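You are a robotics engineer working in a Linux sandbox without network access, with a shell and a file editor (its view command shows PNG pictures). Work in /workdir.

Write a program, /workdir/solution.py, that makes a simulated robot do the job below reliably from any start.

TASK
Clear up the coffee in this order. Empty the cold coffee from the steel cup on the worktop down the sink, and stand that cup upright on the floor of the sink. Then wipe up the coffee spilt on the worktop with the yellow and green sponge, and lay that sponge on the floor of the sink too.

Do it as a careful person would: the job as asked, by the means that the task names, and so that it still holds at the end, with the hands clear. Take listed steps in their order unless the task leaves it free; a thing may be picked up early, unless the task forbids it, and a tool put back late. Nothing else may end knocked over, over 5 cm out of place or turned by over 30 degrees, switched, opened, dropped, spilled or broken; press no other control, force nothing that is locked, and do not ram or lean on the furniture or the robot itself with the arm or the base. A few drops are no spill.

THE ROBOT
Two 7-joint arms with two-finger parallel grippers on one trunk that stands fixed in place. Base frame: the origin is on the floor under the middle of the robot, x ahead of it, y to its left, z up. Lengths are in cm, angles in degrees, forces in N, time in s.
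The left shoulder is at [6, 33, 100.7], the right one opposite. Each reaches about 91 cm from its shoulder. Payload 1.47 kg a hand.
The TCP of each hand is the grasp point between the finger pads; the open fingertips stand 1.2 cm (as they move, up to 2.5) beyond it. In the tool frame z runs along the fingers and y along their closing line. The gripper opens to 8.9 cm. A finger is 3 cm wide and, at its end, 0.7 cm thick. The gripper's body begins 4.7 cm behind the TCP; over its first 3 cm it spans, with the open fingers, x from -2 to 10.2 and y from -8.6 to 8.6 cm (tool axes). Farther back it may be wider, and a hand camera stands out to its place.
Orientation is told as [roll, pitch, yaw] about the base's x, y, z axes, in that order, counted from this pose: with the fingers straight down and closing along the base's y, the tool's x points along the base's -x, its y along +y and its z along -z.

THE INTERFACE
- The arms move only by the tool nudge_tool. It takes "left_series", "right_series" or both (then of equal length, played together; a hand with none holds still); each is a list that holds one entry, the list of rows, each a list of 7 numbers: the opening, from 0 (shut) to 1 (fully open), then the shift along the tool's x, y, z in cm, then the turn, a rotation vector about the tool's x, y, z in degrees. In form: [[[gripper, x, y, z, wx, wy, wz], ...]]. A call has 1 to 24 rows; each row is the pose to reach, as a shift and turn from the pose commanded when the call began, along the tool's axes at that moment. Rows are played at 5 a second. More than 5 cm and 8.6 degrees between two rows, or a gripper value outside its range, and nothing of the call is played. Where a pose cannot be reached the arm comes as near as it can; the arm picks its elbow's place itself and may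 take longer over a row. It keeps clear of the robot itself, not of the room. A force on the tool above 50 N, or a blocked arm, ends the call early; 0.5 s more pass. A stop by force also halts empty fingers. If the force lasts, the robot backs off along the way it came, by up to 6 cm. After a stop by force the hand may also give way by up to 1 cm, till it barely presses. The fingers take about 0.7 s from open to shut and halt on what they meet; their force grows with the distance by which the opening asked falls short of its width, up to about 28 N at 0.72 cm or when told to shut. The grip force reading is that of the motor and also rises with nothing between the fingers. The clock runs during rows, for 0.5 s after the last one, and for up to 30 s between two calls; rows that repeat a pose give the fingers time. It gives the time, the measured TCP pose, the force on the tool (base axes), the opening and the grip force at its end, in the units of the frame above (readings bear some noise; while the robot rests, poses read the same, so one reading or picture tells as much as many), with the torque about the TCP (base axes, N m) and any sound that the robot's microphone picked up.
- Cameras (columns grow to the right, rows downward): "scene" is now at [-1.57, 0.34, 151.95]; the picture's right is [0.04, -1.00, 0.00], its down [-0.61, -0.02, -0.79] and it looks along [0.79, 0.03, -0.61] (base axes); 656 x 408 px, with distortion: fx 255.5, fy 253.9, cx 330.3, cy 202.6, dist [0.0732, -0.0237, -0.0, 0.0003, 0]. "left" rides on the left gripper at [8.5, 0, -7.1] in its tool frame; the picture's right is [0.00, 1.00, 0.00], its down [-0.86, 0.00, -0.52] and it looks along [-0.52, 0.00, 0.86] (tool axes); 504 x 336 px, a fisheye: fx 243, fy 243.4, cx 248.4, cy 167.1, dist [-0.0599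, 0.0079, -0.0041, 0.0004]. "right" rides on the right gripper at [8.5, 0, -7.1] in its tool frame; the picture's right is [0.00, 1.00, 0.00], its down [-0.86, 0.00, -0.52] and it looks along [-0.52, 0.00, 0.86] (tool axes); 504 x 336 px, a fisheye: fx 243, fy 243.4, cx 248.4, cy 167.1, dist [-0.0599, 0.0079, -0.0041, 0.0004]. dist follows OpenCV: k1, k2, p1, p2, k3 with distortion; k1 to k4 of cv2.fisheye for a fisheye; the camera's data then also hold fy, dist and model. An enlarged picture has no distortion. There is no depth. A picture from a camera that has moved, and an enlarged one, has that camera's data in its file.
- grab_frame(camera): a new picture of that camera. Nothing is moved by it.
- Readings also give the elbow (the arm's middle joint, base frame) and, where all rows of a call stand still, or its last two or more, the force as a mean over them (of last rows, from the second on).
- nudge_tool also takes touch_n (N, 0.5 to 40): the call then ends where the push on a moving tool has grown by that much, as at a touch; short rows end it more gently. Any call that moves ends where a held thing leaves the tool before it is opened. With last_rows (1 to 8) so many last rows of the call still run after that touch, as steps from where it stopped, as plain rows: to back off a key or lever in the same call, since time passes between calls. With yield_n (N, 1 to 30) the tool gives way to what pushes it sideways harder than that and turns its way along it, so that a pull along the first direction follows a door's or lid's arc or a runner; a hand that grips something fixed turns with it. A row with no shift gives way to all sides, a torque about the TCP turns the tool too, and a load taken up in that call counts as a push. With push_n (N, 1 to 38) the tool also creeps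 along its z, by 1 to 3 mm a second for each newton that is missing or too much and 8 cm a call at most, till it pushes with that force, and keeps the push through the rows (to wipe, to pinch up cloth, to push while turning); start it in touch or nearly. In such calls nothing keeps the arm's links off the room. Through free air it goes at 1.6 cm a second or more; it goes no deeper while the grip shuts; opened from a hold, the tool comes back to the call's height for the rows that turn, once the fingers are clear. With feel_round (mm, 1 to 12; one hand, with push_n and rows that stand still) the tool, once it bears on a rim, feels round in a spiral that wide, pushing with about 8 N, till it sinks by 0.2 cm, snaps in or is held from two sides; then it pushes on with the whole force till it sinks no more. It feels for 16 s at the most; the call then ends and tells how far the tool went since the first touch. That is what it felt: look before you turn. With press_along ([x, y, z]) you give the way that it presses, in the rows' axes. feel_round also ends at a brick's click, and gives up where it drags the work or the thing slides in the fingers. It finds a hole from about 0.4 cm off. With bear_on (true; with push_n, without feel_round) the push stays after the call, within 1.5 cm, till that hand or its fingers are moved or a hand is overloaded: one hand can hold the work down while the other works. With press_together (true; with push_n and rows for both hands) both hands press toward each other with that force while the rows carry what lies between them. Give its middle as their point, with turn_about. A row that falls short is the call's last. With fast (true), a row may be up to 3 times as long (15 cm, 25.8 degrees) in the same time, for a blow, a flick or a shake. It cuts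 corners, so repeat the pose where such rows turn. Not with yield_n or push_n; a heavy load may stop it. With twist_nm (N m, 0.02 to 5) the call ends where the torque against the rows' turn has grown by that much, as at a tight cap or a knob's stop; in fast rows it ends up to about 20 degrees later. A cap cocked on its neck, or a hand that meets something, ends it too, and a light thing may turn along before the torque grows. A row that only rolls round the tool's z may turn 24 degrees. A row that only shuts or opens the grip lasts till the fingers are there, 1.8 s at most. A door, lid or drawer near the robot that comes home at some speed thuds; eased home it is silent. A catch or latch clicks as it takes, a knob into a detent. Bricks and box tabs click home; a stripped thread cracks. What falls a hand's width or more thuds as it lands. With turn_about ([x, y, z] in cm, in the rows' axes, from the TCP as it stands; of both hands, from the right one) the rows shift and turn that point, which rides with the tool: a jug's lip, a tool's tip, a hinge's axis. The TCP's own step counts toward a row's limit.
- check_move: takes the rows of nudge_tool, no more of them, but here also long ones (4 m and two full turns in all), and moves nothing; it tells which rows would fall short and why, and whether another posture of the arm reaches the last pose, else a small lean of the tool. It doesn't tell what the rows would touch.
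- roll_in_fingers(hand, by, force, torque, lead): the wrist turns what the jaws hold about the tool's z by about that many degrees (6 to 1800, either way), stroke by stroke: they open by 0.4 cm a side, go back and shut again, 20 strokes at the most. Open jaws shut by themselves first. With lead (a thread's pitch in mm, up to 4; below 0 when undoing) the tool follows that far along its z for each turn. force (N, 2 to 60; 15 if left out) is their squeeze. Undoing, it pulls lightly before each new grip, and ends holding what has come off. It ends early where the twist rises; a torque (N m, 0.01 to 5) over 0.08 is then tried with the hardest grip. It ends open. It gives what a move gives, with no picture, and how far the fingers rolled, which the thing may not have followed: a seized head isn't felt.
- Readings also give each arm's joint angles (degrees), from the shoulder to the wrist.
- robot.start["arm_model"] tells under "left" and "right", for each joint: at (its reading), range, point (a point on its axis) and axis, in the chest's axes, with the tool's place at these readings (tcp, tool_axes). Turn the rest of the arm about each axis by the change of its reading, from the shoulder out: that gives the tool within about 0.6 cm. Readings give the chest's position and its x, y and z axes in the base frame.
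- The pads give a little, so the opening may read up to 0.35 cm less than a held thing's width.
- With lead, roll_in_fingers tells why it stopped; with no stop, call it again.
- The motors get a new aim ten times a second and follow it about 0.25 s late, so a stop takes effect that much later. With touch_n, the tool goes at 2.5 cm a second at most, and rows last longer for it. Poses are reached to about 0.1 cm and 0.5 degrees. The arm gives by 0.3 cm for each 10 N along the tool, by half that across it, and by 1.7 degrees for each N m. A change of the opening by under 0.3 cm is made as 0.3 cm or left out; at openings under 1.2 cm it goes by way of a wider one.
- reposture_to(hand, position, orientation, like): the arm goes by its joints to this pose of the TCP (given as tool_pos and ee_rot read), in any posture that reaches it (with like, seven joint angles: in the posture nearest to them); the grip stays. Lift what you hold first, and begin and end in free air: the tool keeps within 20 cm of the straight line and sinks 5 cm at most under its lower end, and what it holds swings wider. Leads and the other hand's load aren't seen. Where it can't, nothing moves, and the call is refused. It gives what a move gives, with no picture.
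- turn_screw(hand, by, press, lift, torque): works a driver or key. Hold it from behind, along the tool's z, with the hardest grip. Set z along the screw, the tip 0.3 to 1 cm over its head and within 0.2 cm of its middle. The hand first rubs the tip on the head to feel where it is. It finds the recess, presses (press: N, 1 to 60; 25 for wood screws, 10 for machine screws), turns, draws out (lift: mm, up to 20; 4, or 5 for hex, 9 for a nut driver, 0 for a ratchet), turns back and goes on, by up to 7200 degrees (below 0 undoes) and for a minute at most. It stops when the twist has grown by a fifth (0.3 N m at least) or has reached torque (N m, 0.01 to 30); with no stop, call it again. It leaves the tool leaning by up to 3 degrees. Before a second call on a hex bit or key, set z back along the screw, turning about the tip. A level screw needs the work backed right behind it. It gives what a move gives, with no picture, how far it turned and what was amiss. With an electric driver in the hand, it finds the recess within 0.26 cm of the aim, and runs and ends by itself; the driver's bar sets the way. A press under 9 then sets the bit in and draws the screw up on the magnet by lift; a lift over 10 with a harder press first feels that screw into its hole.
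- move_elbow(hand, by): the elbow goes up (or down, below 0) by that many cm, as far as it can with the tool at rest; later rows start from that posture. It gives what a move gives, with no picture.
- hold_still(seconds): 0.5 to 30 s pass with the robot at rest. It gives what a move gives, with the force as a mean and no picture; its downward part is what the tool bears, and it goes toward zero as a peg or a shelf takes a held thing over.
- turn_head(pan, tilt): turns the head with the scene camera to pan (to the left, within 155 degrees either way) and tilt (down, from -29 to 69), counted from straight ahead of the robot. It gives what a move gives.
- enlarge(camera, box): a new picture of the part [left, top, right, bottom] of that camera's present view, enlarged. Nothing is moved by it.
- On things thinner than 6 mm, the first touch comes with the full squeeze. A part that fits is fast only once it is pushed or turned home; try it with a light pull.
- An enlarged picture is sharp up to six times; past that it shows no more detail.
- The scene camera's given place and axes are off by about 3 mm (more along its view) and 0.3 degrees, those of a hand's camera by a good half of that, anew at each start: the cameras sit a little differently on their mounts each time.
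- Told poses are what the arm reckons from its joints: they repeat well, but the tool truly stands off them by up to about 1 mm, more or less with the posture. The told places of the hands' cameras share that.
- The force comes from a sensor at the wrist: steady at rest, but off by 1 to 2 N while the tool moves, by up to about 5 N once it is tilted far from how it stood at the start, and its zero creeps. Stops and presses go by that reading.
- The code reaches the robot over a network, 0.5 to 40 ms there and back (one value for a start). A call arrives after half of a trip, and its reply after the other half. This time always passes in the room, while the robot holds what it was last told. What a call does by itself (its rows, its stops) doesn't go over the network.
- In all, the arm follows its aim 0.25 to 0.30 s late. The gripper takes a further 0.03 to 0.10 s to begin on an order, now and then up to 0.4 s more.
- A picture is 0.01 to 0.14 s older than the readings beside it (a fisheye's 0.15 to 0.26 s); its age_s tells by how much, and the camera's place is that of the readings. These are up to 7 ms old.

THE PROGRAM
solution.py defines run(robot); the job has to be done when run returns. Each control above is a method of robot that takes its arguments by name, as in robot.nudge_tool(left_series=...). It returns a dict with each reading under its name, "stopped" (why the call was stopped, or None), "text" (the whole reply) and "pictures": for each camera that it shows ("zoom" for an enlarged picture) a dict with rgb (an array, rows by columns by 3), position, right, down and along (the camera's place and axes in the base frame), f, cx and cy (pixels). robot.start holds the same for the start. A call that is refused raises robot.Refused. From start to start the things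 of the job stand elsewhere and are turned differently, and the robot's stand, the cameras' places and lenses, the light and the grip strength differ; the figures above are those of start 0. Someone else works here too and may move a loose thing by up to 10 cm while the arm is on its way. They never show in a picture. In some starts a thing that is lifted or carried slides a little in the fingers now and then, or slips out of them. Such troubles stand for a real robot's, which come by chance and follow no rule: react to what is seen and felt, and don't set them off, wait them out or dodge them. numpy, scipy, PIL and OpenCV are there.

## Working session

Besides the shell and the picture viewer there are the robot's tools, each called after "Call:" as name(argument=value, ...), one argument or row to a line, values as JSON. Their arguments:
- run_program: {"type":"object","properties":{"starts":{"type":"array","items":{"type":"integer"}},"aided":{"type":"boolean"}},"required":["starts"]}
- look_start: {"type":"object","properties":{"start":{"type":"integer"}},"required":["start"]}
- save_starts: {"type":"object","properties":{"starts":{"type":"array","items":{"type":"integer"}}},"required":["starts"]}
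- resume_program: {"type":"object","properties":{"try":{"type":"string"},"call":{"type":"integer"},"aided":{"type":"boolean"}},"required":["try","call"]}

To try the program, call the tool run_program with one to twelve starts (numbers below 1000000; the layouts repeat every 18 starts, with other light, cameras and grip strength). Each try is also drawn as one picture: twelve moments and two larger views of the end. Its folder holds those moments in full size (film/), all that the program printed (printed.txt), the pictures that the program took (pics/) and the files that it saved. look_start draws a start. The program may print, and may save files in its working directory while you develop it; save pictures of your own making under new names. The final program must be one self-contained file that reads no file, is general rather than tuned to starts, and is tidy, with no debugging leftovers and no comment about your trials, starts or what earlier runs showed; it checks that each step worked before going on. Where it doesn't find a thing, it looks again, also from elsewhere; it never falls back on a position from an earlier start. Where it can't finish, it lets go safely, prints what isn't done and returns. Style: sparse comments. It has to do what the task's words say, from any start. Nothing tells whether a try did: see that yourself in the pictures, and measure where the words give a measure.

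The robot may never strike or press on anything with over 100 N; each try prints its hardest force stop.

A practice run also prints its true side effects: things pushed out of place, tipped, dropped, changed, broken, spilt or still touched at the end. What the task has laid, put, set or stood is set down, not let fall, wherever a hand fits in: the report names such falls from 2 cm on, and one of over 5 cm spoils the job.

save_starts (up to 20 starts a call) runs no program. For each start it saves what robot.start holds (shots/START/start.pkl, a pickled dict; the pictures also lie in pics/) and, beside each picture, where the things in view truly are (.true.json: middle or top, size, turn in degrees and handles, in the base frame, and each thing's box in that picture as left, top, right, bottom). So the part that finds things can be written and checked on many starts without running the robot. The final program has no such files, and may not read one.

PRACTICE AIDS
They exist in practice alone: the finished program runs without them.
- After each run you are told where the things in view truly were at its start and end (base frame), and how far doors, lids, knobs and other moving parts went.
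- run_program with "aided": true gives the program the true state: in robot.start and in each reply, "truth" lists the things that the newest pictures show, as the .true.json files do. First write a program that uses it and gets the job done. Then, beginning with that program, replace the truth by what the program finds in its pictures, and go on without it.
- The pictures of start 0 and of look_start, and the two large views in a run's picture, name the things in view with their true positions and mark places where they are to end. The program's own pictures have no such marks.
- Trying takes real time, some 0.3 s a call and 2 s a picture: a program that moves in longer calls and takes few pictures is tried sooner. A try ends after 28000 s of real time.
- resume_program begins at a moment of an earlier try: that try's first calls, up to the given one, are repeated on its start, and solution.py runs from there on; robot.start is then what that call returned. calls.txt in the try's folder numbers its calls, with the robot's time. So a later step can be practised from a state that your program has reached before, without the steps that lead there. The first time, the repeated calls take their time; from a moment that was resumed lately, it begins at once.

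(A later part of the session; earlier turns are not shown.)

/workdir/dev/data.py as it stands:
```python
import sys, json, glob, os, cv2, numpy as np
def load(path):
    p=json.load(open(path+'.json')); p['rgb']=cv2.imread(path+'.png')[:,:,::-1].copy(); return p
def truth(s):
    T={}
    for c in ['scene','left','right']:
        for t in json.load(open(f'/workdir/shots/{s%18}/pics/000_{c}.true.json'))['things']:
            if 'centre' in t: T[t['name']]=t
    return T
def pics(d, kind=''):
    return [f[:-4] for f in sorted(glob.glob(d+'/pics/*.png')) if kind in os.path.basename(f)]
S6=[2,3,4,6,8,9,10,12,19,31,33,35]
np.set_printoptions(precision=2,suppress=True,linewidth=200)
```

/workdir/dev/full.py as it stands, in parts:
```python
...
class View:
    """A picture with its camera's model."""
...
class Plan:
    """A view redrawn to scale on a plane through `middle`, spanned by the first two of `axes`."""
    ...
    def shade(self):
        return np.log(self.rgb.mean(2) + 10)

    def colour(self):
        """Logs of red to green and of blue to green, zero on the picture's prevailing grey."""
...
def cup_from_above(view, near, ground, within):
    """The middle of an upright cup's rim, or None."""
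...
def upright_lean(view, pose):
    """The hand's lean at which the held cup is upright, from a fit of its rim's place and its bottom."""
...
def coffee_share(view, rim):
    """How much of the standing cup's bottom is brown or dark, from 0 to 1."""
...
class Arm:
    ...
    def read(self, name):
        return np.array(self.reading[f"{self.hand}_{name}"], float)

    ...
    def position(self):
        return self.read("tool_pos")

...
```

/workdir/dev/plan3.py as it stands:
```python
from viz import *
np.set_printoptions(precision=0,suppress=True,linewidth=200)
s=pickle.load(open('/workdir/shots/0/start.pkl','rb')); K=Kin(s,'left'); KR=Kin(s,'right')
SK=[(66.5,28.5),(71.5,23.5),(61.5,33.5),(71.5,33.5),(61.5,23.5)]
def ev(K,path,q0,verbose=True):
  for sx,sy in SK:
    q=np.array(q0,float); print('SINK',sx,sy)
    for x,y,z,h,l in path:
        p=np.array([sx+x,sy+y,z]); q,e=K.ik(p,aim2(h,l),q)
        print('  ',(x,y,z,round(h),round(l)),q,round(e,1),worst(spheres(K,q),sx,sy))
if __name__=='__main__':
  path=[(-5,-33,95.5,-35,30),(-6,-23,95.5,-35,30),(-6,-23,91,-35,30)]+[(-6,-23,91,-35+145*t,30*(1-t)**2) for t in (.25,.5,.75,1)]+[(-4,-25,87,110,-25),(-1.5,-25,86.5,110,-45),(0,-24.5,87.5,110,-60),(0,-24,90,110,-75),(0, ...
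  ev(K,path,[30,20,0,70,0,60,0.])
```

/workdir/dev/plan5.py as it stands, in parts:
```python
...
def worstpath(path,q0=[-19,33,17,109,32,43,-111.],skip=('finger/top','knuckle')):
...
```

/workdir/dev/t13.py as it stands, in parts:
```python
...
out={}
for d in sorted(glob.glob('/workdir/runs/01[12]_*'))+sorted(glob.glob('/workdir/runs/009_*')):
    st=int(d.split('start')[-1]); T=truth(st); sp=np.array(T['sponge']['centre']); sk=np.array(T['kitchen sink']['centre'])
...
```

View /workdir/runs/018_start135/film.png

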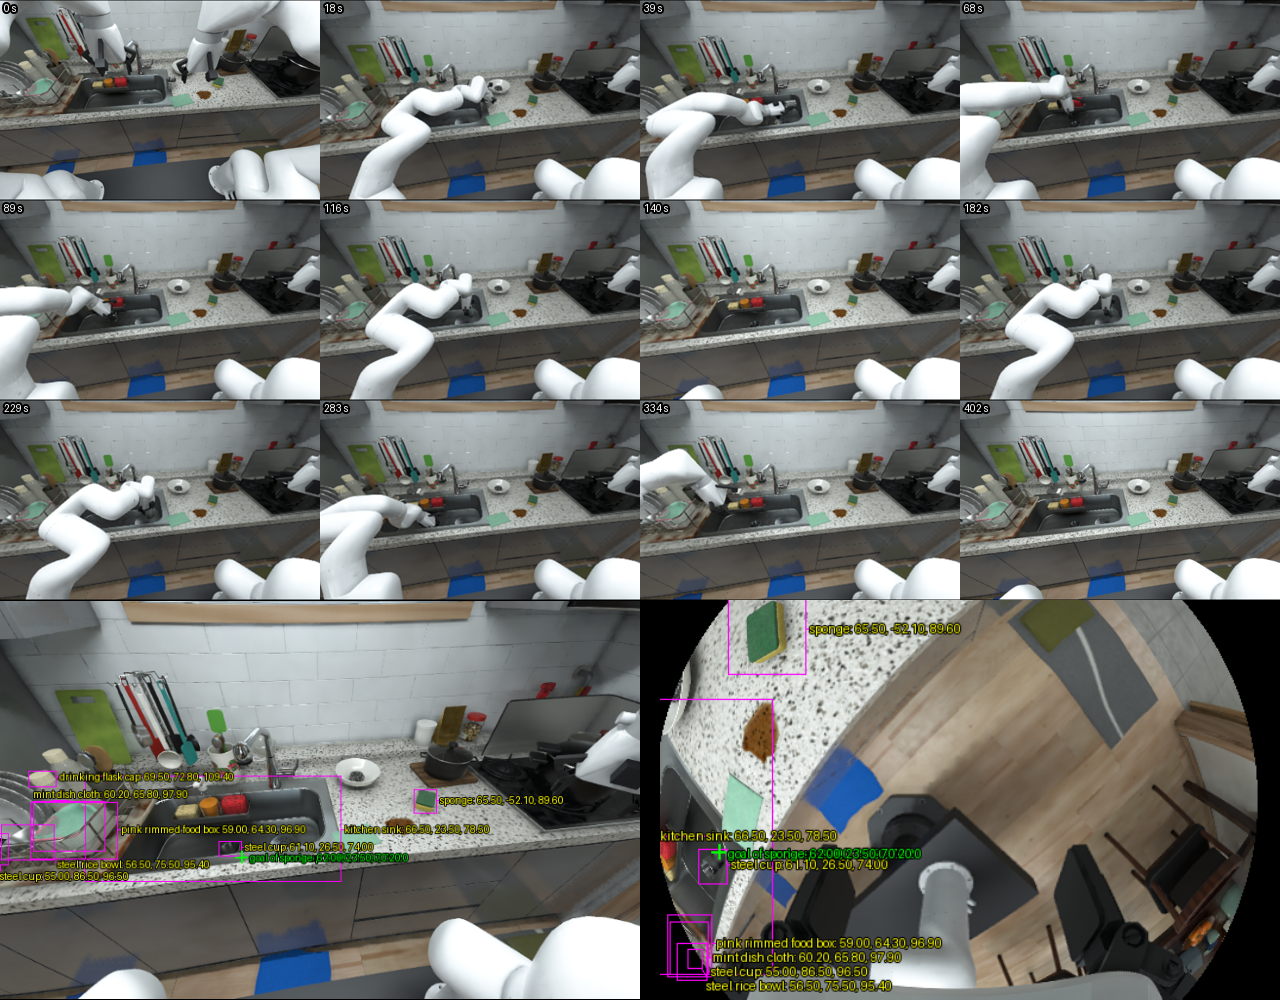

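```bash
cd /workdir/dev; cat > t14.py <<'E'
from data import *
import full as S
S.dbg=lambda *a:None
def looks(d):
    st=int(d.split('start')[-1]); T=truth(st); sk=np.array(T['kitchen sink']['centre'])
    out=[]
    for p in pics(d,'left')[1:]:
        v=S.View(load(p))
        if abs(v.position[1]-sk[1])<25 and 92<v.position[2]<108 and v.axes[2,2]<-0.7:
            rim=S.cup_from_above(v,sk+(-4.8,3,0),70.2,5)
            if rim is not None: out.append((p,v,rim))
    return out
if __name__=='__main__':
    rows=[]
    for d in sys.argv[1:]:
        for p,v,rim in looks(d)[:4]:
            plan=S.Plan(v,rim-7*S.Z,8,0.06); red,blue=plan.colour(); shade=plan.shade()
            c=np.linalg.norm(plan.points[...,:2]-rim[:2],axis=2)<1.6
            a=red-blue>0.1; b=shade<np.median(shade[plan.seen])-0.8
            print(p[-28:],v.position.round(1),S.coffee_share(v,rim).round(2),'brown',a[c].mean().round(2),'dark',b[c].mean().round(2),'tint',np.median((red-blue)[c]).round(2),'shade',(np.median(shade[c])-np.median(shade[plan.seen])).round(2))
            m=np.dstack([a*255,b*255,c*160]).astype(np.uint8)
            rows.append(np.hstack([cv2.resize(v.rgb,(400,267)).astype(np.uint8),plan.rgb.astype(np.uint8),m]))
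    n=(len(rows)+1)//2
    while len(rows)<2*n: rows.append(rows[0]*0)
    cv2.imwrite('v/a.png',np.hstack([np.vstack(rows[:n]),np.vstack(rows[n:])])[:,:,::-1])
E
python3 t14.py ../runs/018_start135 ../runs/018_start132
```

```text
s/018_start135/pics/042_left [62.6 17.2 98.1] 0.65 brown 0.65 dark 0.0 tint 0.13 shade 0.15Traceback (most recent call last):
  File "/workdir/dev/t14.py", line 22, in <module>
    rows.append(np.hstack([cv2.resize(v.rgb,(400,267)).astype(np.uint8),plan.rgb.astype(np.uint8),m]))
                ~~~~~~~~~^^^^^^^^^^^^^^^^^^^^^^^^^^^^^^^^^^^^^^^^^^^^^^^^^^^^^^^^^^^^^^^^^^^^^^^^^^^^
    return _nx.concatenate(arrs, 1, dtype=dtype, casting=casting)
           ~~~~~~~~~~~~~~~^^^^^^^^^^^^^^^^^^^^^^^^^^^^^^^^^^^^^^^
ValueError: all the input array dimensions except for the concatenation axis must match exactly, but along dimension 0, the array at index 0 has size 267 and the array at index 1 has size 268
```

View /workdir/dev/v/a.png

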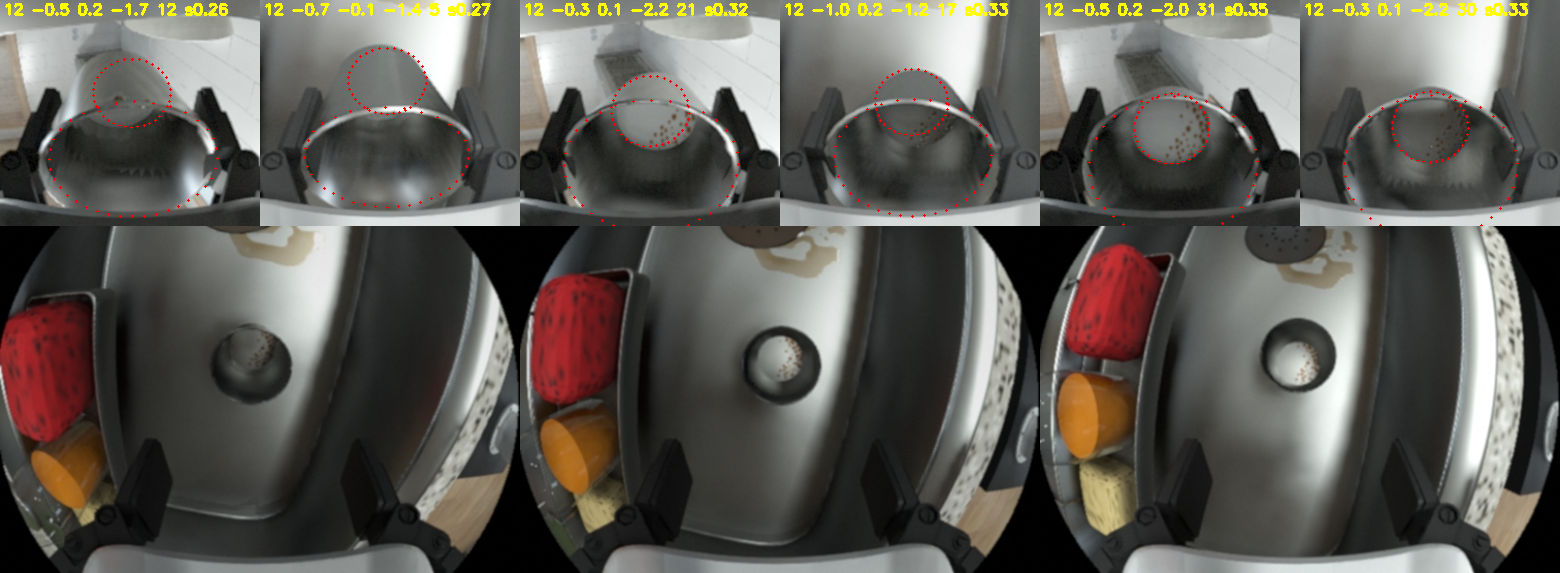

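```bash
cd /workdir/dev; sed -i 's/(400,267)/(400,len(m))/' t14.py; python3 t14.py ../runs/018_start135 ../runs/018_start132
```

```text
s/018_start135/pics/042_left [62.6 17.2 98.1] 0.65 brown 0.65 dark 0.0 tint 0.13 shade 0.15
s/018_start135/pics/050_left [ 61.3  25.2 104.4] 0.6 brown 0.6 dark 0.0 tint 0.12 shade 0.14
s/018_start135/pics/052_left [60.7 27.8 97.5] 0.62 brown 0.62 dark 0.0 tint 0.13 shade 0.35
s/018_start135/pics/078_left [61.9 21.6 98.3] 0.53 brown 0.51 dark 0.11 tint 0.1 shade -0.52
s/018_start132/pics/043_left [62.7 24.4 99. ] 0.06 brown 0.06 dark 0.0 tint 0.01 shade 0.22
s/018_start132/pics/050_left [ 61.7  29.8 104.2] 0.05 brown 0.05 dark 0.0 tint -0.01 shade 0.35
s/018_start132/pics/053_left [60.6 33.3 97.6] 0.07 brown 0.07 dark 0.0 tint -0.0 shade 0.49
s/018_start132/pics/085_left [ 61.3  31.  100.7] 0.07 brown 0.07 dark 0.0 tint 0.0 shade 0.34
```

View /workdir/dev/v/a.png

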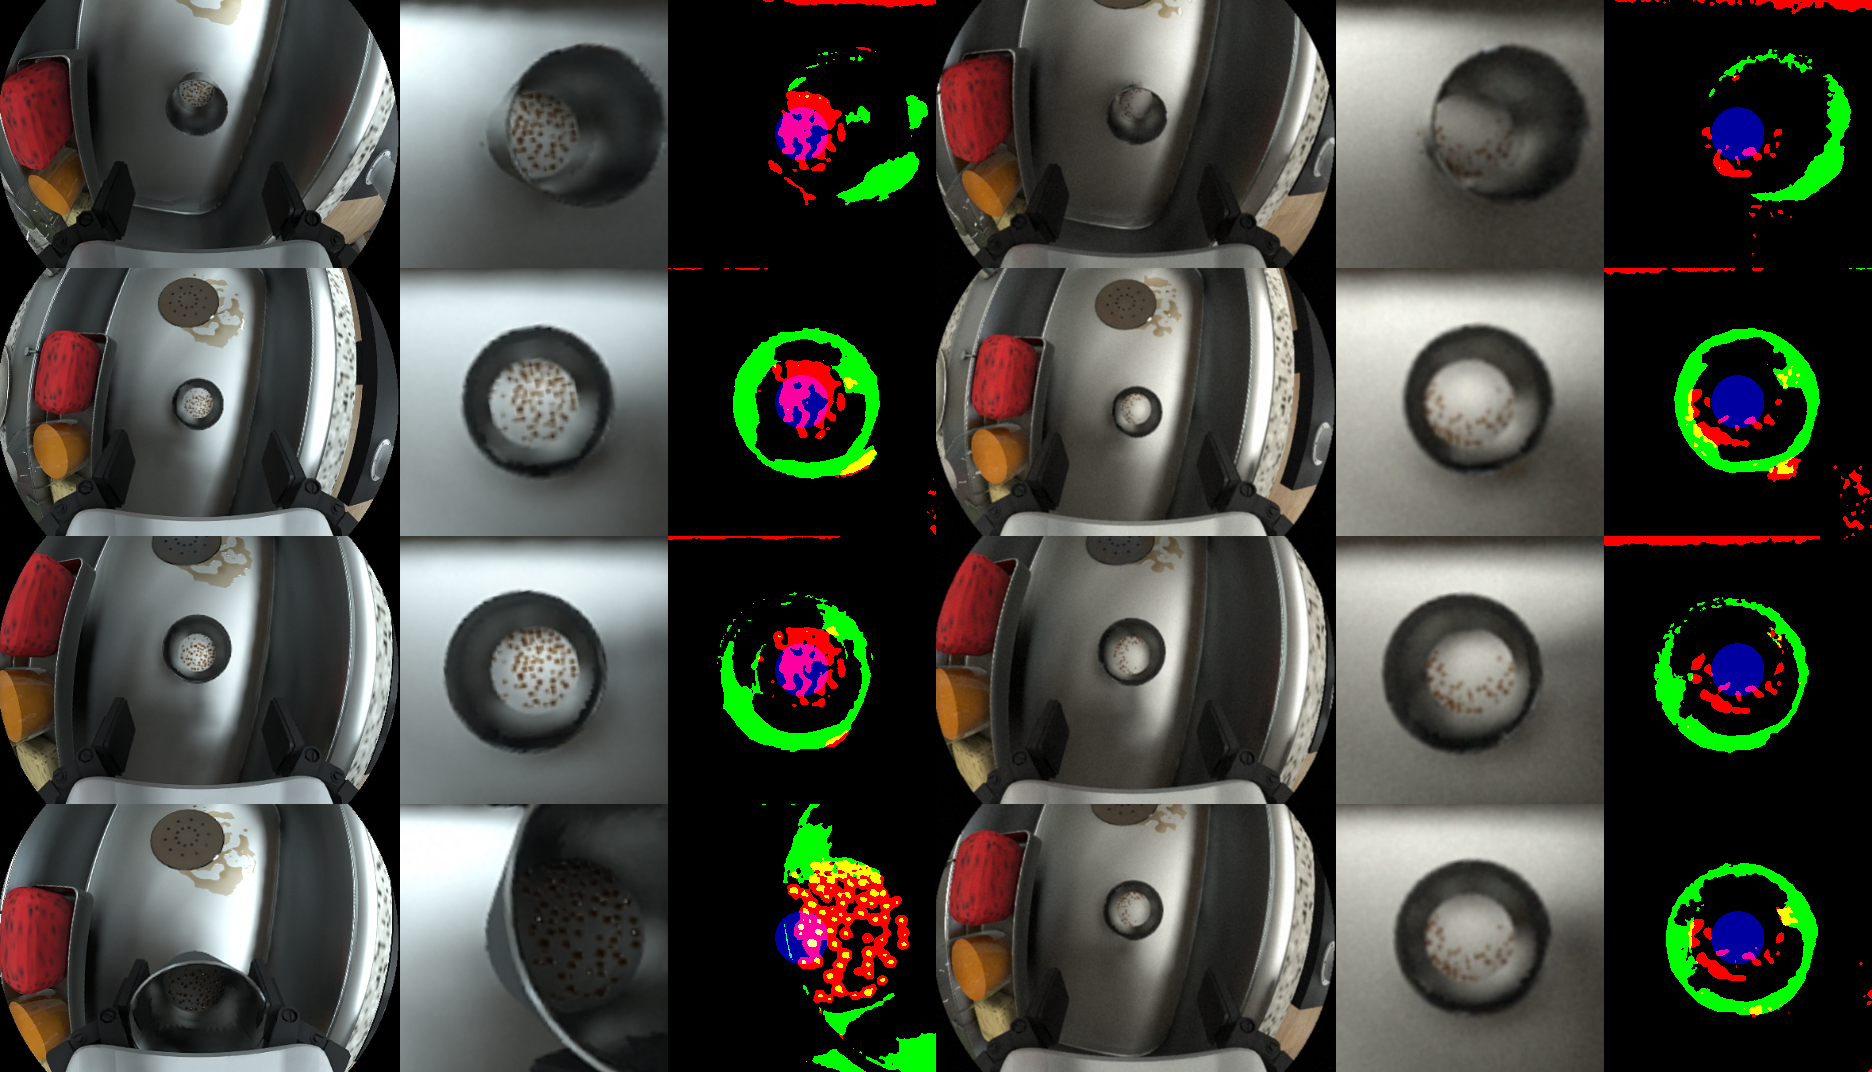

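```bash
cd /workdir/dev; cat > t15.py <<'E'
from t14 import *
tiles=[]
for d in sorted(glob.glob('/workdir/runs/01[1268]_*')+glob.glob('/workdir/runs/015_*')+glob.glob('/workdir/runs/009_*')):
    L=[l for l in looks(d) if l[1].position[2]>95]
    calls=open(d+'/calls.txt').read()
    good=[]
    for p,v,rim in L:
        plan=S.Plan(v,rim-7*S.Z,4,0.06)
        good.append((p,v,rim))
    if not good: print('none',d); continue
    p,v,rim=good[-1]
    plan=S.Plan(v,rim-7*S.Z,3.6,0.06)
    t=plan.rgb.astype(np.uint8).copy()
    cv2.putText(t,d.split('/')[-1].replace('_start',':'),(1,11),0,0.4,(255,255,0))
    cv2.putText(t,'%.2f'%S.coffee_share(v,rim),(1,117),0,0.4,(255,255,0))
    tiles.append(t)
n=13
while len(tiles)%n: tiles.append(tiles[0]*0)
cv2.imwrite('v/a.png',np.vstack([np.hstack(tiles[i:i+n]) for i in range(0,len(tiles),n)])[:,:,::-1])
E
python3 t15.py
```

```text
none /workdir/runs/009_start65
none /workdir/runs/016_start122
```

View /workdir/dev/v/a.png

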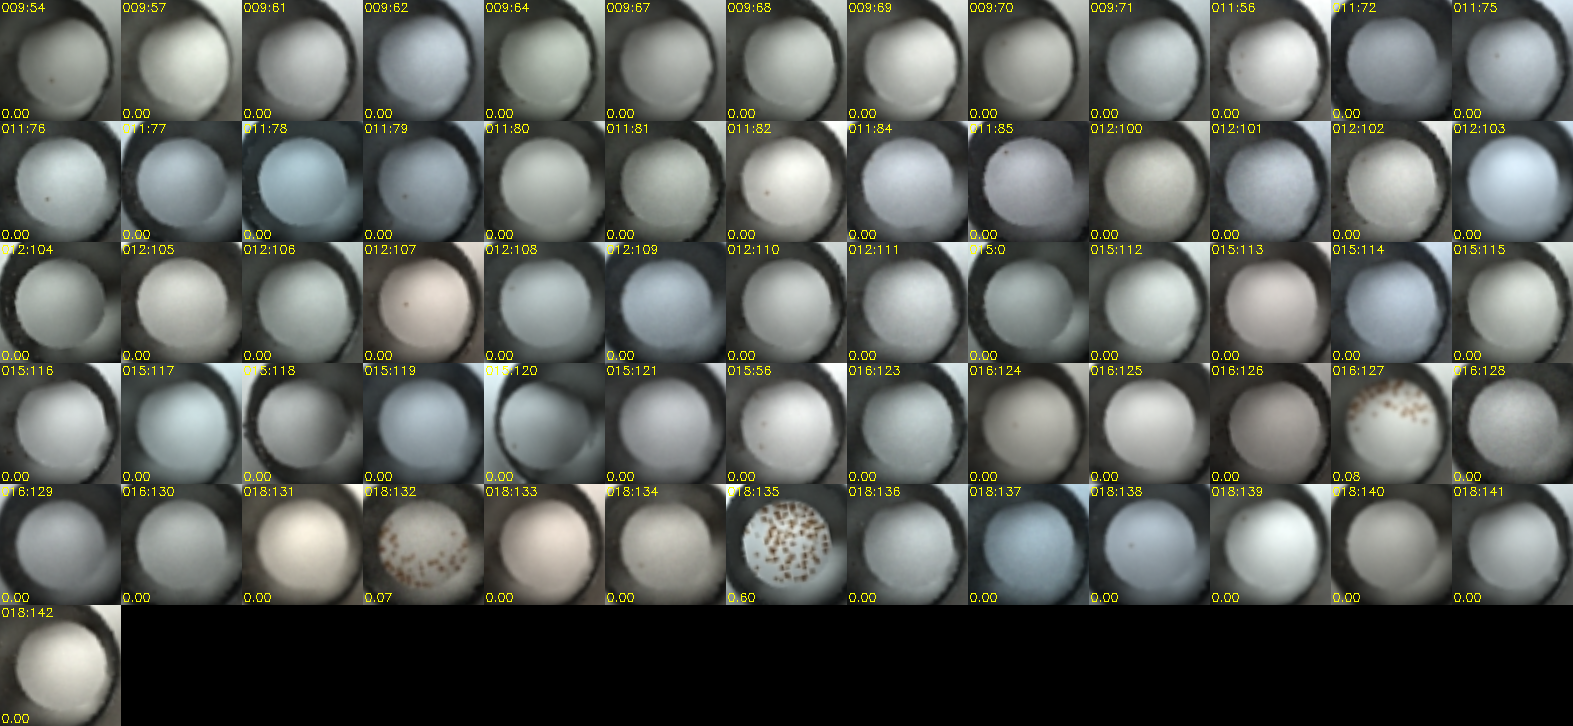

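```bash
cd /workdir/dev; cat > t16.py <<'E'
from data import *
import full as S, re
from scipy.spatial.transform import Rotation
log=[]
S.dbg=lambda *a: log.append(a)
def pose_of(v):
    A=np.array([[0,1,0],[-0.857,0,-0.515],[-0.515,0,0.857]])
    R=v.axes.T@A
    u,_,w=np.linalg.svd(R); R=u@w
    return v.position-R@[8.5,0,-7.1],R
def inhand(d):
    out=[]
    for p in pics(d,'left')[1:]:
        v=S.View(load(p)); P=pose_of(v)
        if P[1][2,2]>-0.3: out.append((p,v,P))
    return out
if __name__=='__main__':
  tiles=[]
  for d in sys.argv[1:]:
    r=[]
    for p,v,P in inhand(d):
        l=S.upright_lean(v,P); r.append((round(82+l),log[-1][1][:3].tolist(),float(log[-1][2])))
    print(d.split('/')[-1],r)
    for (p,v,P),x in list(zip(inhand(d),r))[:2]:
        t=cv2.resize(v.rgb[100:,100:400],None,fx=1,fy=1).astype(np.uint8).copy(); cv2.putText(t,d[-3:]+' %d'%x[0],(2,16),0,.6,(255,255,0),2); tiles.append(t)
  n=6
  while len(tiles)%n: tiles.append(tiles[0]*0)
  cv2.imwrite('v/a.png',np.vstack([np.hstack(tiles[i:i+n]) for i in range(0,len(tiles),n)])[:,:,::-1])
E
python3 t16.py ../runs/016_start12[3-9] ../runs/016_start130 ../runs/018_*; python3 -c "
import json
for t in json.load(open('/workdir/shots/0/pics/000_scene.true.json'))['things']:
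    if 'cup' in t['name']: print(t)"
```

```text
016_start123 [(115, [-0.5, -0.1, -1.4], 0.36)]
016_start124 [(115, [0.1, 0.1, -2.2], 0.37)]
016_start125 [(104, [0.3, 0.2, -2.4], 0.34)]
016_start126 [(112, [0.3, -0.2, -2.7], 0.37)]
016_start127 [(94, [-0.5, 0.2, -1.7], 0.26), (102, [-0.3, 0.1, -2.2], 0.31), (112, [-0.1, 0.1, -2.3], 0.36)]
016_start128 [(109, [0.1, 0.1, -2.6], 0.36)]
016_start129 [(108, [-0.3, 0.2, -1.6], 0.36)]
016_start130 [(108, [-0.3, 0.2, -1.9], 0.32)]
018_start131 [(112, [0.1, 0.1, -2.7], 0.36)]
018_start132 [(91, [-1.5, 0.1, -0.1], 0.3), (112, [-0.5, 0.2, -1.9], 0.39)]
018_start133 [(113, [-0.5, 0.2, -1.8], 0.35)]
018_start134 [(107, [-0.3, -0.2, -2.3], 0.36)]
018_start135 [(80, [-1.3, 0.1, -1.4], 0.27), (109, [-0.3, -0.2, -1.7], 0.32), (111, [-0.5, -0.2, -1.9], 0.34), (113, [-0.1, 0.0, -1.8], 0.36), (103, [-0.1, -0.1, -2.2], 0.32), (105, [-0.3, -0.2, -2.1], 0.32)]
018_start136 [(112, [0.2, 0.0, -2.3], 0.4)]
018_start137 [(112, [-0.4, -0.1, -2.0], 0.37)]
018_start138 [(111, [0.3, 0.2, -2.4], 0.35)]
018_start139 [(114, [-0.2, 0.2, -1.7], 0.34)]
018_start140 [(104, [-0.7, 0.1, -2.4], 0.33)]
018_start141 [(112, [0.1, -0.2, -2.3], 0.37)]
018_start142 [(112, [0.1, 0.0, -2.6], 0.38)]
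{'name': 'steel cup', 'centre': [63.5, -22.1, 91.8], 'size': [7.4, 7.4, 7.5], 'yaw': 107.0, 'tilt': 0, 'foot_top_z': [88.0, 95.5], 'box': [394, 211, 418, 240]}
```

View /workdir/dev/v/a.png

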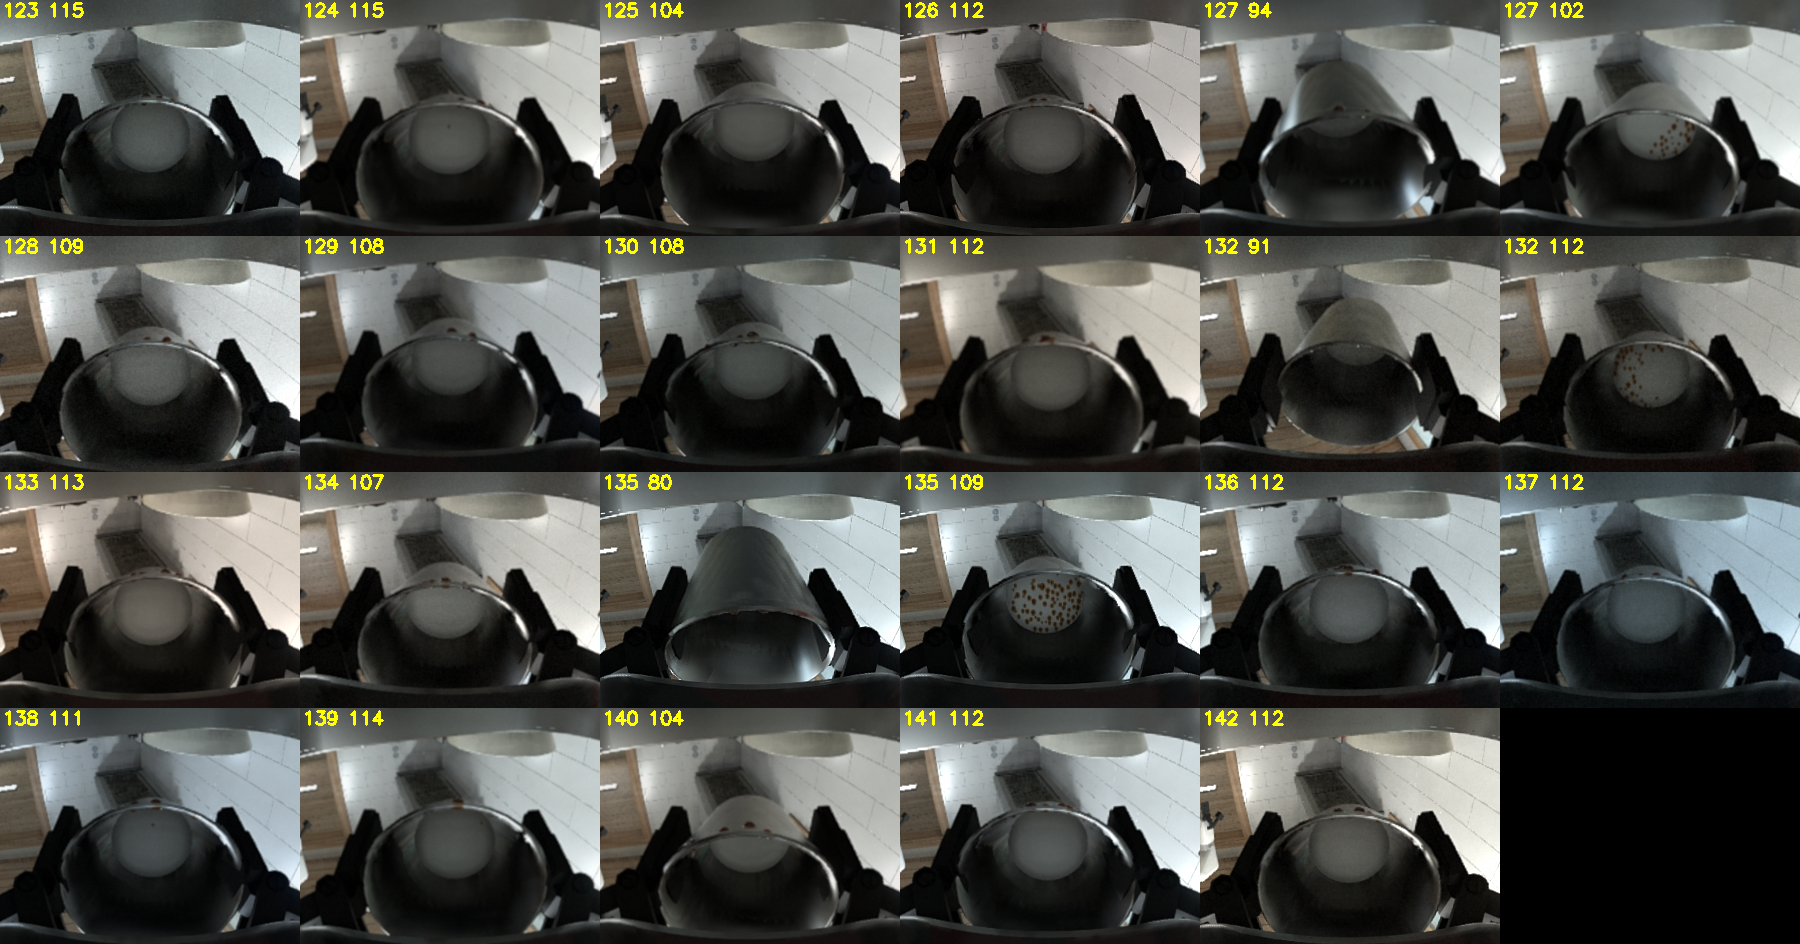

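```bash
cd /workdir/dev; cat viz.py; cat plan5.py; grep -n "def spheres" -B2 -A45 plan*.py base.py | head -120; grep -E " l " ../runs/015_start112/log.txt | sed -n 1,25p
```

```text
import sys; sys.path.insert(0,'/workdir/dev')
from base import *
import pickle, json
def grid(c,z,x0,x1,y0,y1,res,step=5):
    im=np.ascontiguousarray(c.plan(z,x0,x1,y0,y1,res)[:,:,::-1])
    for x in range(int(np.ceil(x0/step)*step),int(x1),step):
        r=int((x1-x)/res); cv2.line(im,(0,r),(12,r),(0,255,255),1); cv2.putText(im,str(x),(14,r+4),0,0.4,(0,255,255),1)
        for y in range(int(np.ceil(y0/step)*step),int(y1),step): cv2.circle(im,(int((y1-y)/res),r),1,(0,0,255),-1)
    for y in range(int(np.ceil(y0/step)*step),int(y1),step):
        cc=int((y1-y)/res); cv2.putText(im,str(y),(cc-8,12),0,0.4,(0,255,255),1)
    return im
def load(path):
    p=json.load(open(path+'.json')); p['rgb']=cv2.imread(path+'.png')[:,:,::-1].copy(); return p
def spheres(K,q):
    p,R,P,A=K.fk(np.array(q,float))
    S=[]
    sh,el,W=P[0],P[3],P[4]
    for t in np.linspace(0,1,8): S.append((sh+(el-sh)*t,6.0,'upper'))
    fa=A[4]; 
    if fa@(W-el)<0: fa=-fa
    b=W-fa*34.25
    for t in np.linspace(0,1,3): S.append((el+(b-el)*t+fa*4*t,5.5,'elbow'))
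    for t in np.linspace(0.15,1,10): S.append((b+(W-b)*t,4.8,'fore'))
    for sg in (-1,1):
        for d in (0,5,10): S.append((W+A[5]*sg*(5.5-0.25*d)-fa*d,4.2,'wrist%+d'%sg))
    S.append((p+R@[-5,0,-15],2.2,'box'))
    z=R[:,2]
    for d in (9,12,15,18,21,24): S.append((p-z*d,4.5,'hand'))
    for sg in (-1,1):
        S.append((p+R@[0,6.6*sg,-6.5],2.0,'knuckle')); S.append((p+R@[0,4.8*sg,0],1.2,'finger'))
    S.append((p+R@[8.3,0,-7],2.4,'cam')); S.append((p+R@[6,0,-11],2,'cam'))
    return S
def draw(im,c,S,k=1):
    for ctr,r,n in S:
        uv=c.project(ctr)*k; d=np.linalg.norm(ctr-c.pos)
        if (ctr-c.pos)@c.R[2]>5:
            v=(ctr-c.pos)/d; a=np.cross(v,[0,0,1.]); a/=np.linalg.norm(a); b=np.cross(v,a); t=np.linspace(0,6.3,40)
            pts=c.project(ctr+r*(np.cos(t)[:,None]*a+np.sin(t)[:,None]*b))*k
            cv2.polylines(im,[pts.astype(np.int32)],True,(0,0,255),1)

def clear(S,sx,sy):
    out={}
    def upd(k,d):
        out[k]=min(out.get(k,99),d)
    for c,r,n in S:
        x,y,z=c[0]-sx,c[1]-sy,c[2]
        qx,qy=abs(x)-(16.2-7),abs(y)-(34-7)
        inside=-(np.hypot(max(qx,0),max(qy,0))+min(max(qx,qy),0)-7)
        if inside>0: d=min(np.hypot(inside,max(z-88.2,0)), z-70.2 if n!='finger' else 99)
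        elif x<-24: d=np.hypot(-24-x,max(z-88,0))
        else: d=z-88.2 if n!='finger' else 99
        upd(n+'/top',d-r)
        def box(lo,hi): return np.linalg.norm(np.maximum(0,np.maximum(np.array(lo)-[x,y,z],[x,y,z]-np.array(hi))))
        upd(n+'/caddy',box([6.3,-4,79],[16,25,89])-r); upd(n+'/soap',box([6,8,85],[14,14,102])-r)
        upd(n+'/rack',box([-19,32,88],[25,80,104])-r)
        upd(n+'/spout',min(np.linalg.norm(np.array([x,y,z])-[1.8+18.2*t,-8.3-6.9*t,zz])-rr for t,zz,rr in [(0,110,3),(0,114,3),(.2,116,2),(.4,116,2),(.6,117,2),(.8,117,2),(1,112,2),(1,104,2.2),(1,96,2.5)])-r)
    return out
def worst(S,sx,sy,n=3):
    o=clear(S,sx,sy); return ' '.join(f'{k}:{v:.1f}' for k,v in sorted(o.items(),key=lambda kv:kv[1])[:n])
FAR=np.diag([1.,-1,-1])
def aim2(h,l): return turn([0,0,1],h)@turn([0,1,0],-l)@FAR
from plan3 import *
def worstpath(path,q0=[-19,33,17,109,32,43,-111.],skip=('finger/top','knuckle')):
    res=[]
    for sx,sy in SK:
        q=np.array(q0); m=(99,'')
        P=[np.array(a)+(np.array(b)-np.array(a))*t for a,b in zip(path,path[1:]) for t in np.linspace(0,1,5)]
        for x,y,z,h,l in P:
            q,e=K.ik(np.array([sx+x,sy+y,z]),aim2(h,l),q)
            o={k:v for k,v in clear(spheres(K,q),sx,sy).items() if not k.startswith(skip)}; k=min(o,key=o.get)
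            if e>0.3: m=(-99,'reach')
            if o[k]<m[0]: m=(o[k],f'{k}@{y:.0f},{z:.0f}')
        res.append(f'{m[0]:.1f} {m[1]}')
    return res
if __name__=='__main__':
  for l,y in ((35,-1),(30,0),(15,2.5),(10,4),(0,4),(0,5),(0,6),(0,7)):
    t=np.tan(np.radians(l)); back=lambda z:(-4.8-0.17*t*(z-75.7),y+0.98*t*(z-75.7),z,-80,l)
    print('stand',l,y,worstpath([(-4.8,0,88,-80,30),(-4.8,y,88,-80,l),(-4.8,y,75.7,-80,l),back(95),(-19,back(95)[1],110,-80,l)]))
  l=30
  for x,y in ((-4.8,-20),(-4.8,-12),(-4.8,5),(-4.8,7),(-4.8,9),(-4.8,11)):
    t=np.tan(np.radians(l)); back=lambda z:(x-0.17*t*(z-75.7),y+0.98*t*(z-75.7),z,-80,l)
    print('retake',l,x,y,worstpath([(-19,11,110,-80,30),(-6.7,11,95,-80,30),back(87.2),back(75.7),(x,y,88,-80,l),(-5.5,-5,90,-60,30),(-6,-23,91,-35,30)]))
7.0 l swing [ 29.  59. 120.] [-48 -28  -1 108   0  91  -4] F [ 0.  -0.1 -0.1] o 8.9 0.1  
11.2 l swing [ 42.2  13.  113. ] [ 29 -38   0 138   1  45  -2] F [0.2 0.2 0.2] o 8.9 0.1  
13.4 l 8  [ 59.   -4.5 105.1] [ 31  12   4 100  -1  38   1] F [-0.1  0.2  0.4] o 8.9 0.0  
14.9 l 3  [62.6 -7.3 98.3] [32 24  4 94 -3 32  2] F [0.2 0.1 0. ] o 8.9 0.1  
17.8 l 11 {'touch_n': 4} [64.7 -8.6 93.4] [32 32  4 90 -3 28  2] F [0.1 0.2 0.4] o 8.9 0.0  
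19.7 l 1  [64.7 -8.6 93.5] [32 32  4 90 -3 28  2] F [0.1 0.1 0.2] o 7.3 26.7  
20.9 l 3  [64.7 -8.6 95.5] [32 31  4 89 -3 30  2] F [ 0.1  0.1 -1.2] o 7.3 26.7  
29.5 l 14 {'touch_n': 1.5} [60.2 11.  95.5] [ 12   7   9 123  15  22 -27] F [ 0.1  0.  -1.1] o 7.3 26.5  
31.1 l 5  [60.2 11.  91. ] [ 12  11  10 125  18  15 -30] F [ 0.1  0.1 -1.1] o 7.3 26.9  
34.3 l 13  [60.3 11.  91. ] [ 33  22 -10  99  -4  55  61] F [ 0.   0.1 -1.2] o 7.3 26.1  
37.5 l 13  [60.2 11.  91. ] [ 40  26 -22  93  11  62 125] F [-0.2  0.1 -1.1] o 7.3 26.6  
40.9 l 14  [62.4 10.  86.2] [ 18  24  -3 112  66  37  73] F [ 0.1  0.1 -0.8] o 7.3 26.6  
44.3 l 14  [65.1 10.1 91. ] [ -2  32   5 111 102  68  36] F [ 0.3  0.  -0.4] o 7.3 26.2  
52.7 l 17  [60.2 10.9 91. ] [ 34  26 -14  93   5  63  96] F [-0.4 -0.2 -0.4] o 7.23 25.7  
56.7 l 17  [60.3 11.  91. ] [ 10  11  12 125  18  15 -30] F [ 0.2  0.  -0.4] o 7.23 26.5  
58.9 l 8  [61.4 35.9 88. ] [ -21   23    9  104   31   59 -111] F [ 0.2 -0.3 -0.5] o 7.23 25.4  
61.3 l 1  [61.4 36.  88. ] [ -21   23    9  104   31   58 -111] F [ 0.1  0.  -0.4] o 7.23 25.6  
65.7 l 19 {'touch_n': 6} [61.5 36.  78.7] [ -21   33   10  106   34   48 -117] F [ 0.1 -0.1 -0.4] o 7.23 25.9  
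68.8 l 19 {'touch_n': 3} [61.4 36.  75.6] [ -21   37   10  106   34   45 -119] F [0.2 0.1 0.4] o 7.3 25.7 STOP stopped in row 13 (left hand): the force on the tool changed by as much as was asked; the commanded pose now lies on the row's line, as far along as the tool got 
70.0 l 1  [61.4 36.  75.6] [ -21   37   10  106   34   45 -119] F [0.2 0.  0.2] o 8.83 0.0  
72.1 l 8  [59.8 44.7 90.9] [ -29   24    7   99   29   68 -116] F [ 0.1 -0.3 -0.1] o 8.83 0.1  
73.3 l 2  [59.4 47.  95. ] [ -31   22    6   93   28   75 -115] F [ 0.2 -0.1 -0.3] o 8.83 0.1  
75.1 l 6  [ 47.2  47.  110. ] [ -36   -1    2  100   27   95 -115] F [0.2 0.2 0. ] o 8.83 0.1  
78.0 l swing [ 29.  59. 120.] [-49 -28   0 108   1  91  -4] F [-0.1  0.1  0.1] o 8.83 0.1  
```

```bash
cd /workdir/dev; cat plan3.py | head -30; cat > plan6.py <<'E'
from plan5 import *
q0=[-2,32,5,111,102,68,36.]
print(SK); print(s['arm_model']['left']['range'])
base=(-1,-24,91,110,-82)
print('base',worstpath([(-2.5,-24,86.5,110,-60),(-1.5,-24,89,110,-75),base],q0,skip=('finger/top',)))
for l in (-92,-102,-112):
  for x,y in ((-1,-24),(-3,-24),(-1,-26),(-3,-26)):
    for z in (91,94,97,100,103,106):
      for h in (100,110,120):
        r=worstpath([(x,y,z,h,l),(x,y,z,h,l)],q0,skip=('finger/top',))
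        m=min(r,key=lambda a:float(a.split()[0]))
        if float(m.split()[0])>1.5: print(l,x,y,z,h,m)
E
timeout 550 python3 plan6.py
```

```text
from viz import *
np.set_printoptions(precision=0,suppress=True,linewidth=200)
s=pickle.load(open('/workdir/shots/0/start.pkl','rb')); K=Kin(s,'left'); KR=Kin(s,'right')
SK=[(66.5,28.5),(71.5,23.5),(61.5,33.5),(71.5,33.5),(61.5,23.5)]
def ev(K,path,q0,verbose=True):
  for sx,sy in SK:
    q=np.array(q0,float); print('SINK',sx,sy)
    for x,y,z,h,l in path:
        p=np.array([sx+x,sy+y,z]); q,e=K.ik(p,aim2(h,l),q)
        print('  ',(x,y,z,round(h),round(l)),q,round(e,1),worst(spheres(K,q),sx,sy))
if __name__=='__main__':
  path=[(-5,-33,95.5,-35,30),(-6,-23,95.5,-35,30),(-6,-23,91,-35,30)]+[(-6,-23,91,-35+145*t,30*(1-t)**2) for t in (.25,.5,.75,1)]+[(-4,-25,87,110,-25),(-1.5,-25,86.5,110,-45),(0,-24.5,87.5,110,-60),(0,-24,90,110,-75),(0,-24,91,110,-82)]
  ev(K,path,[30,20,0,70,0,60,0.])
[(66.5, 28.5), (71.5, 23.5), (61.5, 33.5), (71.5, 33.5), (61.5, 23.5)]
[[-175.0, 175.0], [-116.0, 118.0], [-175.0, 175.0], [-3.0, 181.0], [-175.0, 175.0], [-95.0, 178.0], [-175.0, 175.0]]
base ['3.8 knuckle/top@-24,86', '3.8 knuckle/top@-24,86', '3.8 knuckle/top@-24,86', '3.8 knuckle/top@-24,86', '3.8 knuckle/top@-24,86']
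-92 -1 -24 94 100 2.5 wrist+1/top@-24,94
-92 -1 -24 94 110 3.3 wrist+1/top@-24,94
-92 -1 -24 97 100 4.9 box/spout@-24,97
-92 -1 -24 97 110 5.9 wrist+1/top@-24,97
-92 -1 -24 97 120 4.1 hand/top@-24,97
-92 -1 -24 100 100 2.6 box/spout@-24,100
-92 -1 -24 100 110 4.6 box/spout@-24,100
-92 -1 -24 100 120 6.8 box/spout@-24,100
-92 -1 -24 103 110 3.3 box/spout@-24,103
-92 -1 -24 103 120 4.9 knuckle/spout@-24,103
-92 -1 -24 106 110 1.8 hand/spout@-24,106
-92 -1 -24 106 120 3.0 knuckle/spout@-24,106
-92 -3 -24 94 100 2.6 wrist+1/top@-24,94
-92 -3 -24 94 110 2.5 hand/top@-24,94
-92 -3 -24 97 100 5.2 wrist+1/top@-24,97
-92 -3 -24 97 110 4.9 hand/top@-24,97
-92 -3 -24 97 120 3.6 hand/top@-24,97
-92 -3 -24 100 100 4.1 box/spout@-24,100
-92 -3 -24 100 110 6.3 box/spout@-24,100
-92 -3 -24 100 120 6.5 hand/top@-24,100
-92 -3 -24 103 100 2.7 box/spout@-24,103
-92 -3 -24 103 110 4.9 hand/spout@-24,103
-92 -3 -24 103 120 5.2 knuckle/spout@-24,103
-92 -3 -24 106 110 3.4 hand/spout@-24,106
-92 -3 -24 106 120 3.3 knuckle/spout@-24,106
-92 -1 -26 94 100 2.5 wrist+1/top@-26,94
-92 -1 -26 94 110 3.4 wrist+1/top@-26,94
-92 -1 -26 97 100 3.7 wrist-1/spout@-26,97
-92 -1 -26 97 110 5.6 wrist-1/spout@-26,97
-92 -1 -26 97 120 4.1 hand/top@-26,97
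-92 -1 -26 100 100 3.0 box/spout@-26,100
-92 -1 -26 100 110 5.1 box/spout@-26,100
-92 -1 -26 100 120 6.9 hand/top@-26,100
-92 -1 -26 103 110 3.9 box/spout@-26,103
-92 -1 -26 103 120 6.1 hand/spout@-26,103
-92 -1 -26 106 110 2.3 hand/spout@-26,106
-92 -1 -26 106 120 4.7 hand/spout@-26,106
-92 -3 -26 94 100 2.7 wrist+1/top@-26,94
-92 -3 -26 94 110 2.5 hand/top@-26,94
-92 -3 -26 97 100 4.9 wrist-1/spout@-26,97
-92 -3 -26 97 110 4.9 hand/top@-26,97
-92 -3 -26 97 120 3.6 hand/top@-26,97
-92 -3 -26 100 100 4.5 box/spout@-26,100
-92 -3 -26 100 110 6.7 box/spout@-26,100
-92 -3 -26 100 120 6.5 hand/top@-26,100
-92 -3 -26 103 100 3.1 box/spout@-26,103
-92 -3 -26 103 110 5.5 hand/spout@-26,103
-92 -3 -26 103 120 6.6 knuckle/spout@-26,103
-92 -3 -26 106 100 1.7 hand/spout@-26,106
-92 -3 -26 106 110 4.0 hand/spout@-26,106
-92 -3 -26 106 120 5.0 knuckle/spout@-26,106
-102 -1 -24 97 100 1.6 wrist+1/top@-24,97
-102 -1 -24 97 110 2.4 wrist+1/top@-24,97
-102 -1 -24 100 100 4.1 wrist+1/top@-24,100
-102 -1 -24 100 110 5.0 wrist+1/top@-24,100
-102 -1 -24 100 120 3.1 hand/top@-24,100
-102 -1 -24 103 100 2.4 box/spout@-24,103
-102 -1 -24 103 110 4.5 box/spout@-24,103
-102 -1 -24 103 120 5.8 knuckle/spout@-24,103
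-102 -1 -24 106 110 3.0 hand/spout@-24,106
-102 -1 -24 106 120 3.7 knuckle/spout@-24,106
-102 -3 -24 97 100 1.6 wrist+1/top@-24,97
-102 -3 -24 97 110 1.9 hand/top@-24,97
-102 -3 -24 100 100 4.2 wrist+1/top@-24,100
-102 -3 -24 100 110 4.0 hand/top@-24,100
-102 -3 -24 100 120 2.5 hand/top@-24,100
-102 -3 -24 103 100 4.0 box/spout@-24,103
-102 -3 -24 103 110 6.2 knuckle/spout@-24,103
-102 -3 -24 103 120 5.4 hand/top@-24,103
-102 -3 -24 106 100 2.7 box/spout@-24,106
-102 -3 -24 106 110 4.2 knuckle/spout@-24,106
-102 -3 -24 106 120 4.0 knuckle/spout@-24,106
-102 -1 -26 97 100 1.6 wrist+1/top@-26,97
-102 -1 -26 97 110 2.5 wrist+1/top@-26,97
-102 -1 -26 100 100 4.1 wrist+1/top@-26,100
-102 -1 -26 100 110 5.1 wrist+1/top@-26,100
-102 -1 -26 100 120 3.1 hand/top@-26,100
-102 -1 -26 103 100 2.7 box/spout@-26,103
-102 -1 -26 103 110 4.9 box/spout@-26,103
-102 -1 -26 103 120 5.9 hand/top@-26,103
-102 -1 -26 106 110 3.8 box/spout@-26,106
-102 -1 -26 106 120 5.4 knuckle/spout@-26,106
-102 -3 -26 97 100 1.7 wrist+1/top@-26,97
-102 -3 -26 97 110 1.9 hand/top@-26,97
-102 -3 -26 100 100 4.3 wrist+1/top@-26,100
-102 -3 -26 100 110 4.0 hand/top@-26,100
-102 -3 -26 100 120 2.5 hand/top@-26,100
-102 -3 -26 103 100 4.2 box/spout@-26,103
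-102 -3 -26 103 110 6.6 hand/top@-26,103
-102 -3 -26 103 120 5.4 hand/top@-26,103
-102 -3 -26 106 100 3.0 box/spout@-26,106
-102 -3 -26 106 110 5.2 hand/spout@-26,106
-102 -3 -26 106 120 5.6 knuckle/spout@-26,106
-112 -1 -24 103 100 3.2 wrist+1/top@-24,103
-112 -1 -24 103 110 4.0 wrist+1/top@-24,103
-112 -1 -24 103 120 2.6 hand/top@-24,103
-112 -1 -24 106 100 2.3 box/spout@-24,106
-112 -1 -24 106 110 4.4 box/spout@-24,106
-112 -1 -24 106 120 4.6 knuckle/spout@-24,106
-112 -3 -24 100 110 1.7 hand/top@-24,100
-112 -3 -24 103 100 3.2 wrist+1/top@-24,103
-112 -3 -24 103 110 3.6 hand/top@-24,103
-112 -3 -24 103 120 1.7 hand/top@-24,103
-112 -3 -24 106 100 3.8 box/spout@-24,106
-112 -3 -24 106 110 5.1 knuckle/spout@-24,106
-112 -3 -24 106 120 4.5 hand/top@-24,106
-112 -1 -26 103 100 3.3 wrist+1/top@-26,103
-112 -1 -26 103 110 4.2 wrist+1/top@-26,103
-112 -1 -26 103 120 2.6 hand/top@-26,103
-112 -1 -26 106 100 2.6 box/spout@-26,106
-112 -1 -26 106 110 4.8 box/spout@-26,106
-112 -1 -26 106 120 5.2 hand/top@-26,106
-112 -3 -26 100 110 1.7 hand/top@-26,100
-112 -3 -26 103 100 3.3 wrist+1/top@-26,103
-112 -3 -26 103 110 3.5 hand/top@-26,103
-112 -3 -26 103 120 1.7 hand/top@-26,103
-112 -3 -26 106 100 4.1 box/spout@-26,106
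-112 -3 -26 106 110 5.9 hand/top@-26,106
-112 -3 -26 106 120 4.5 hand/top@-26,106
```

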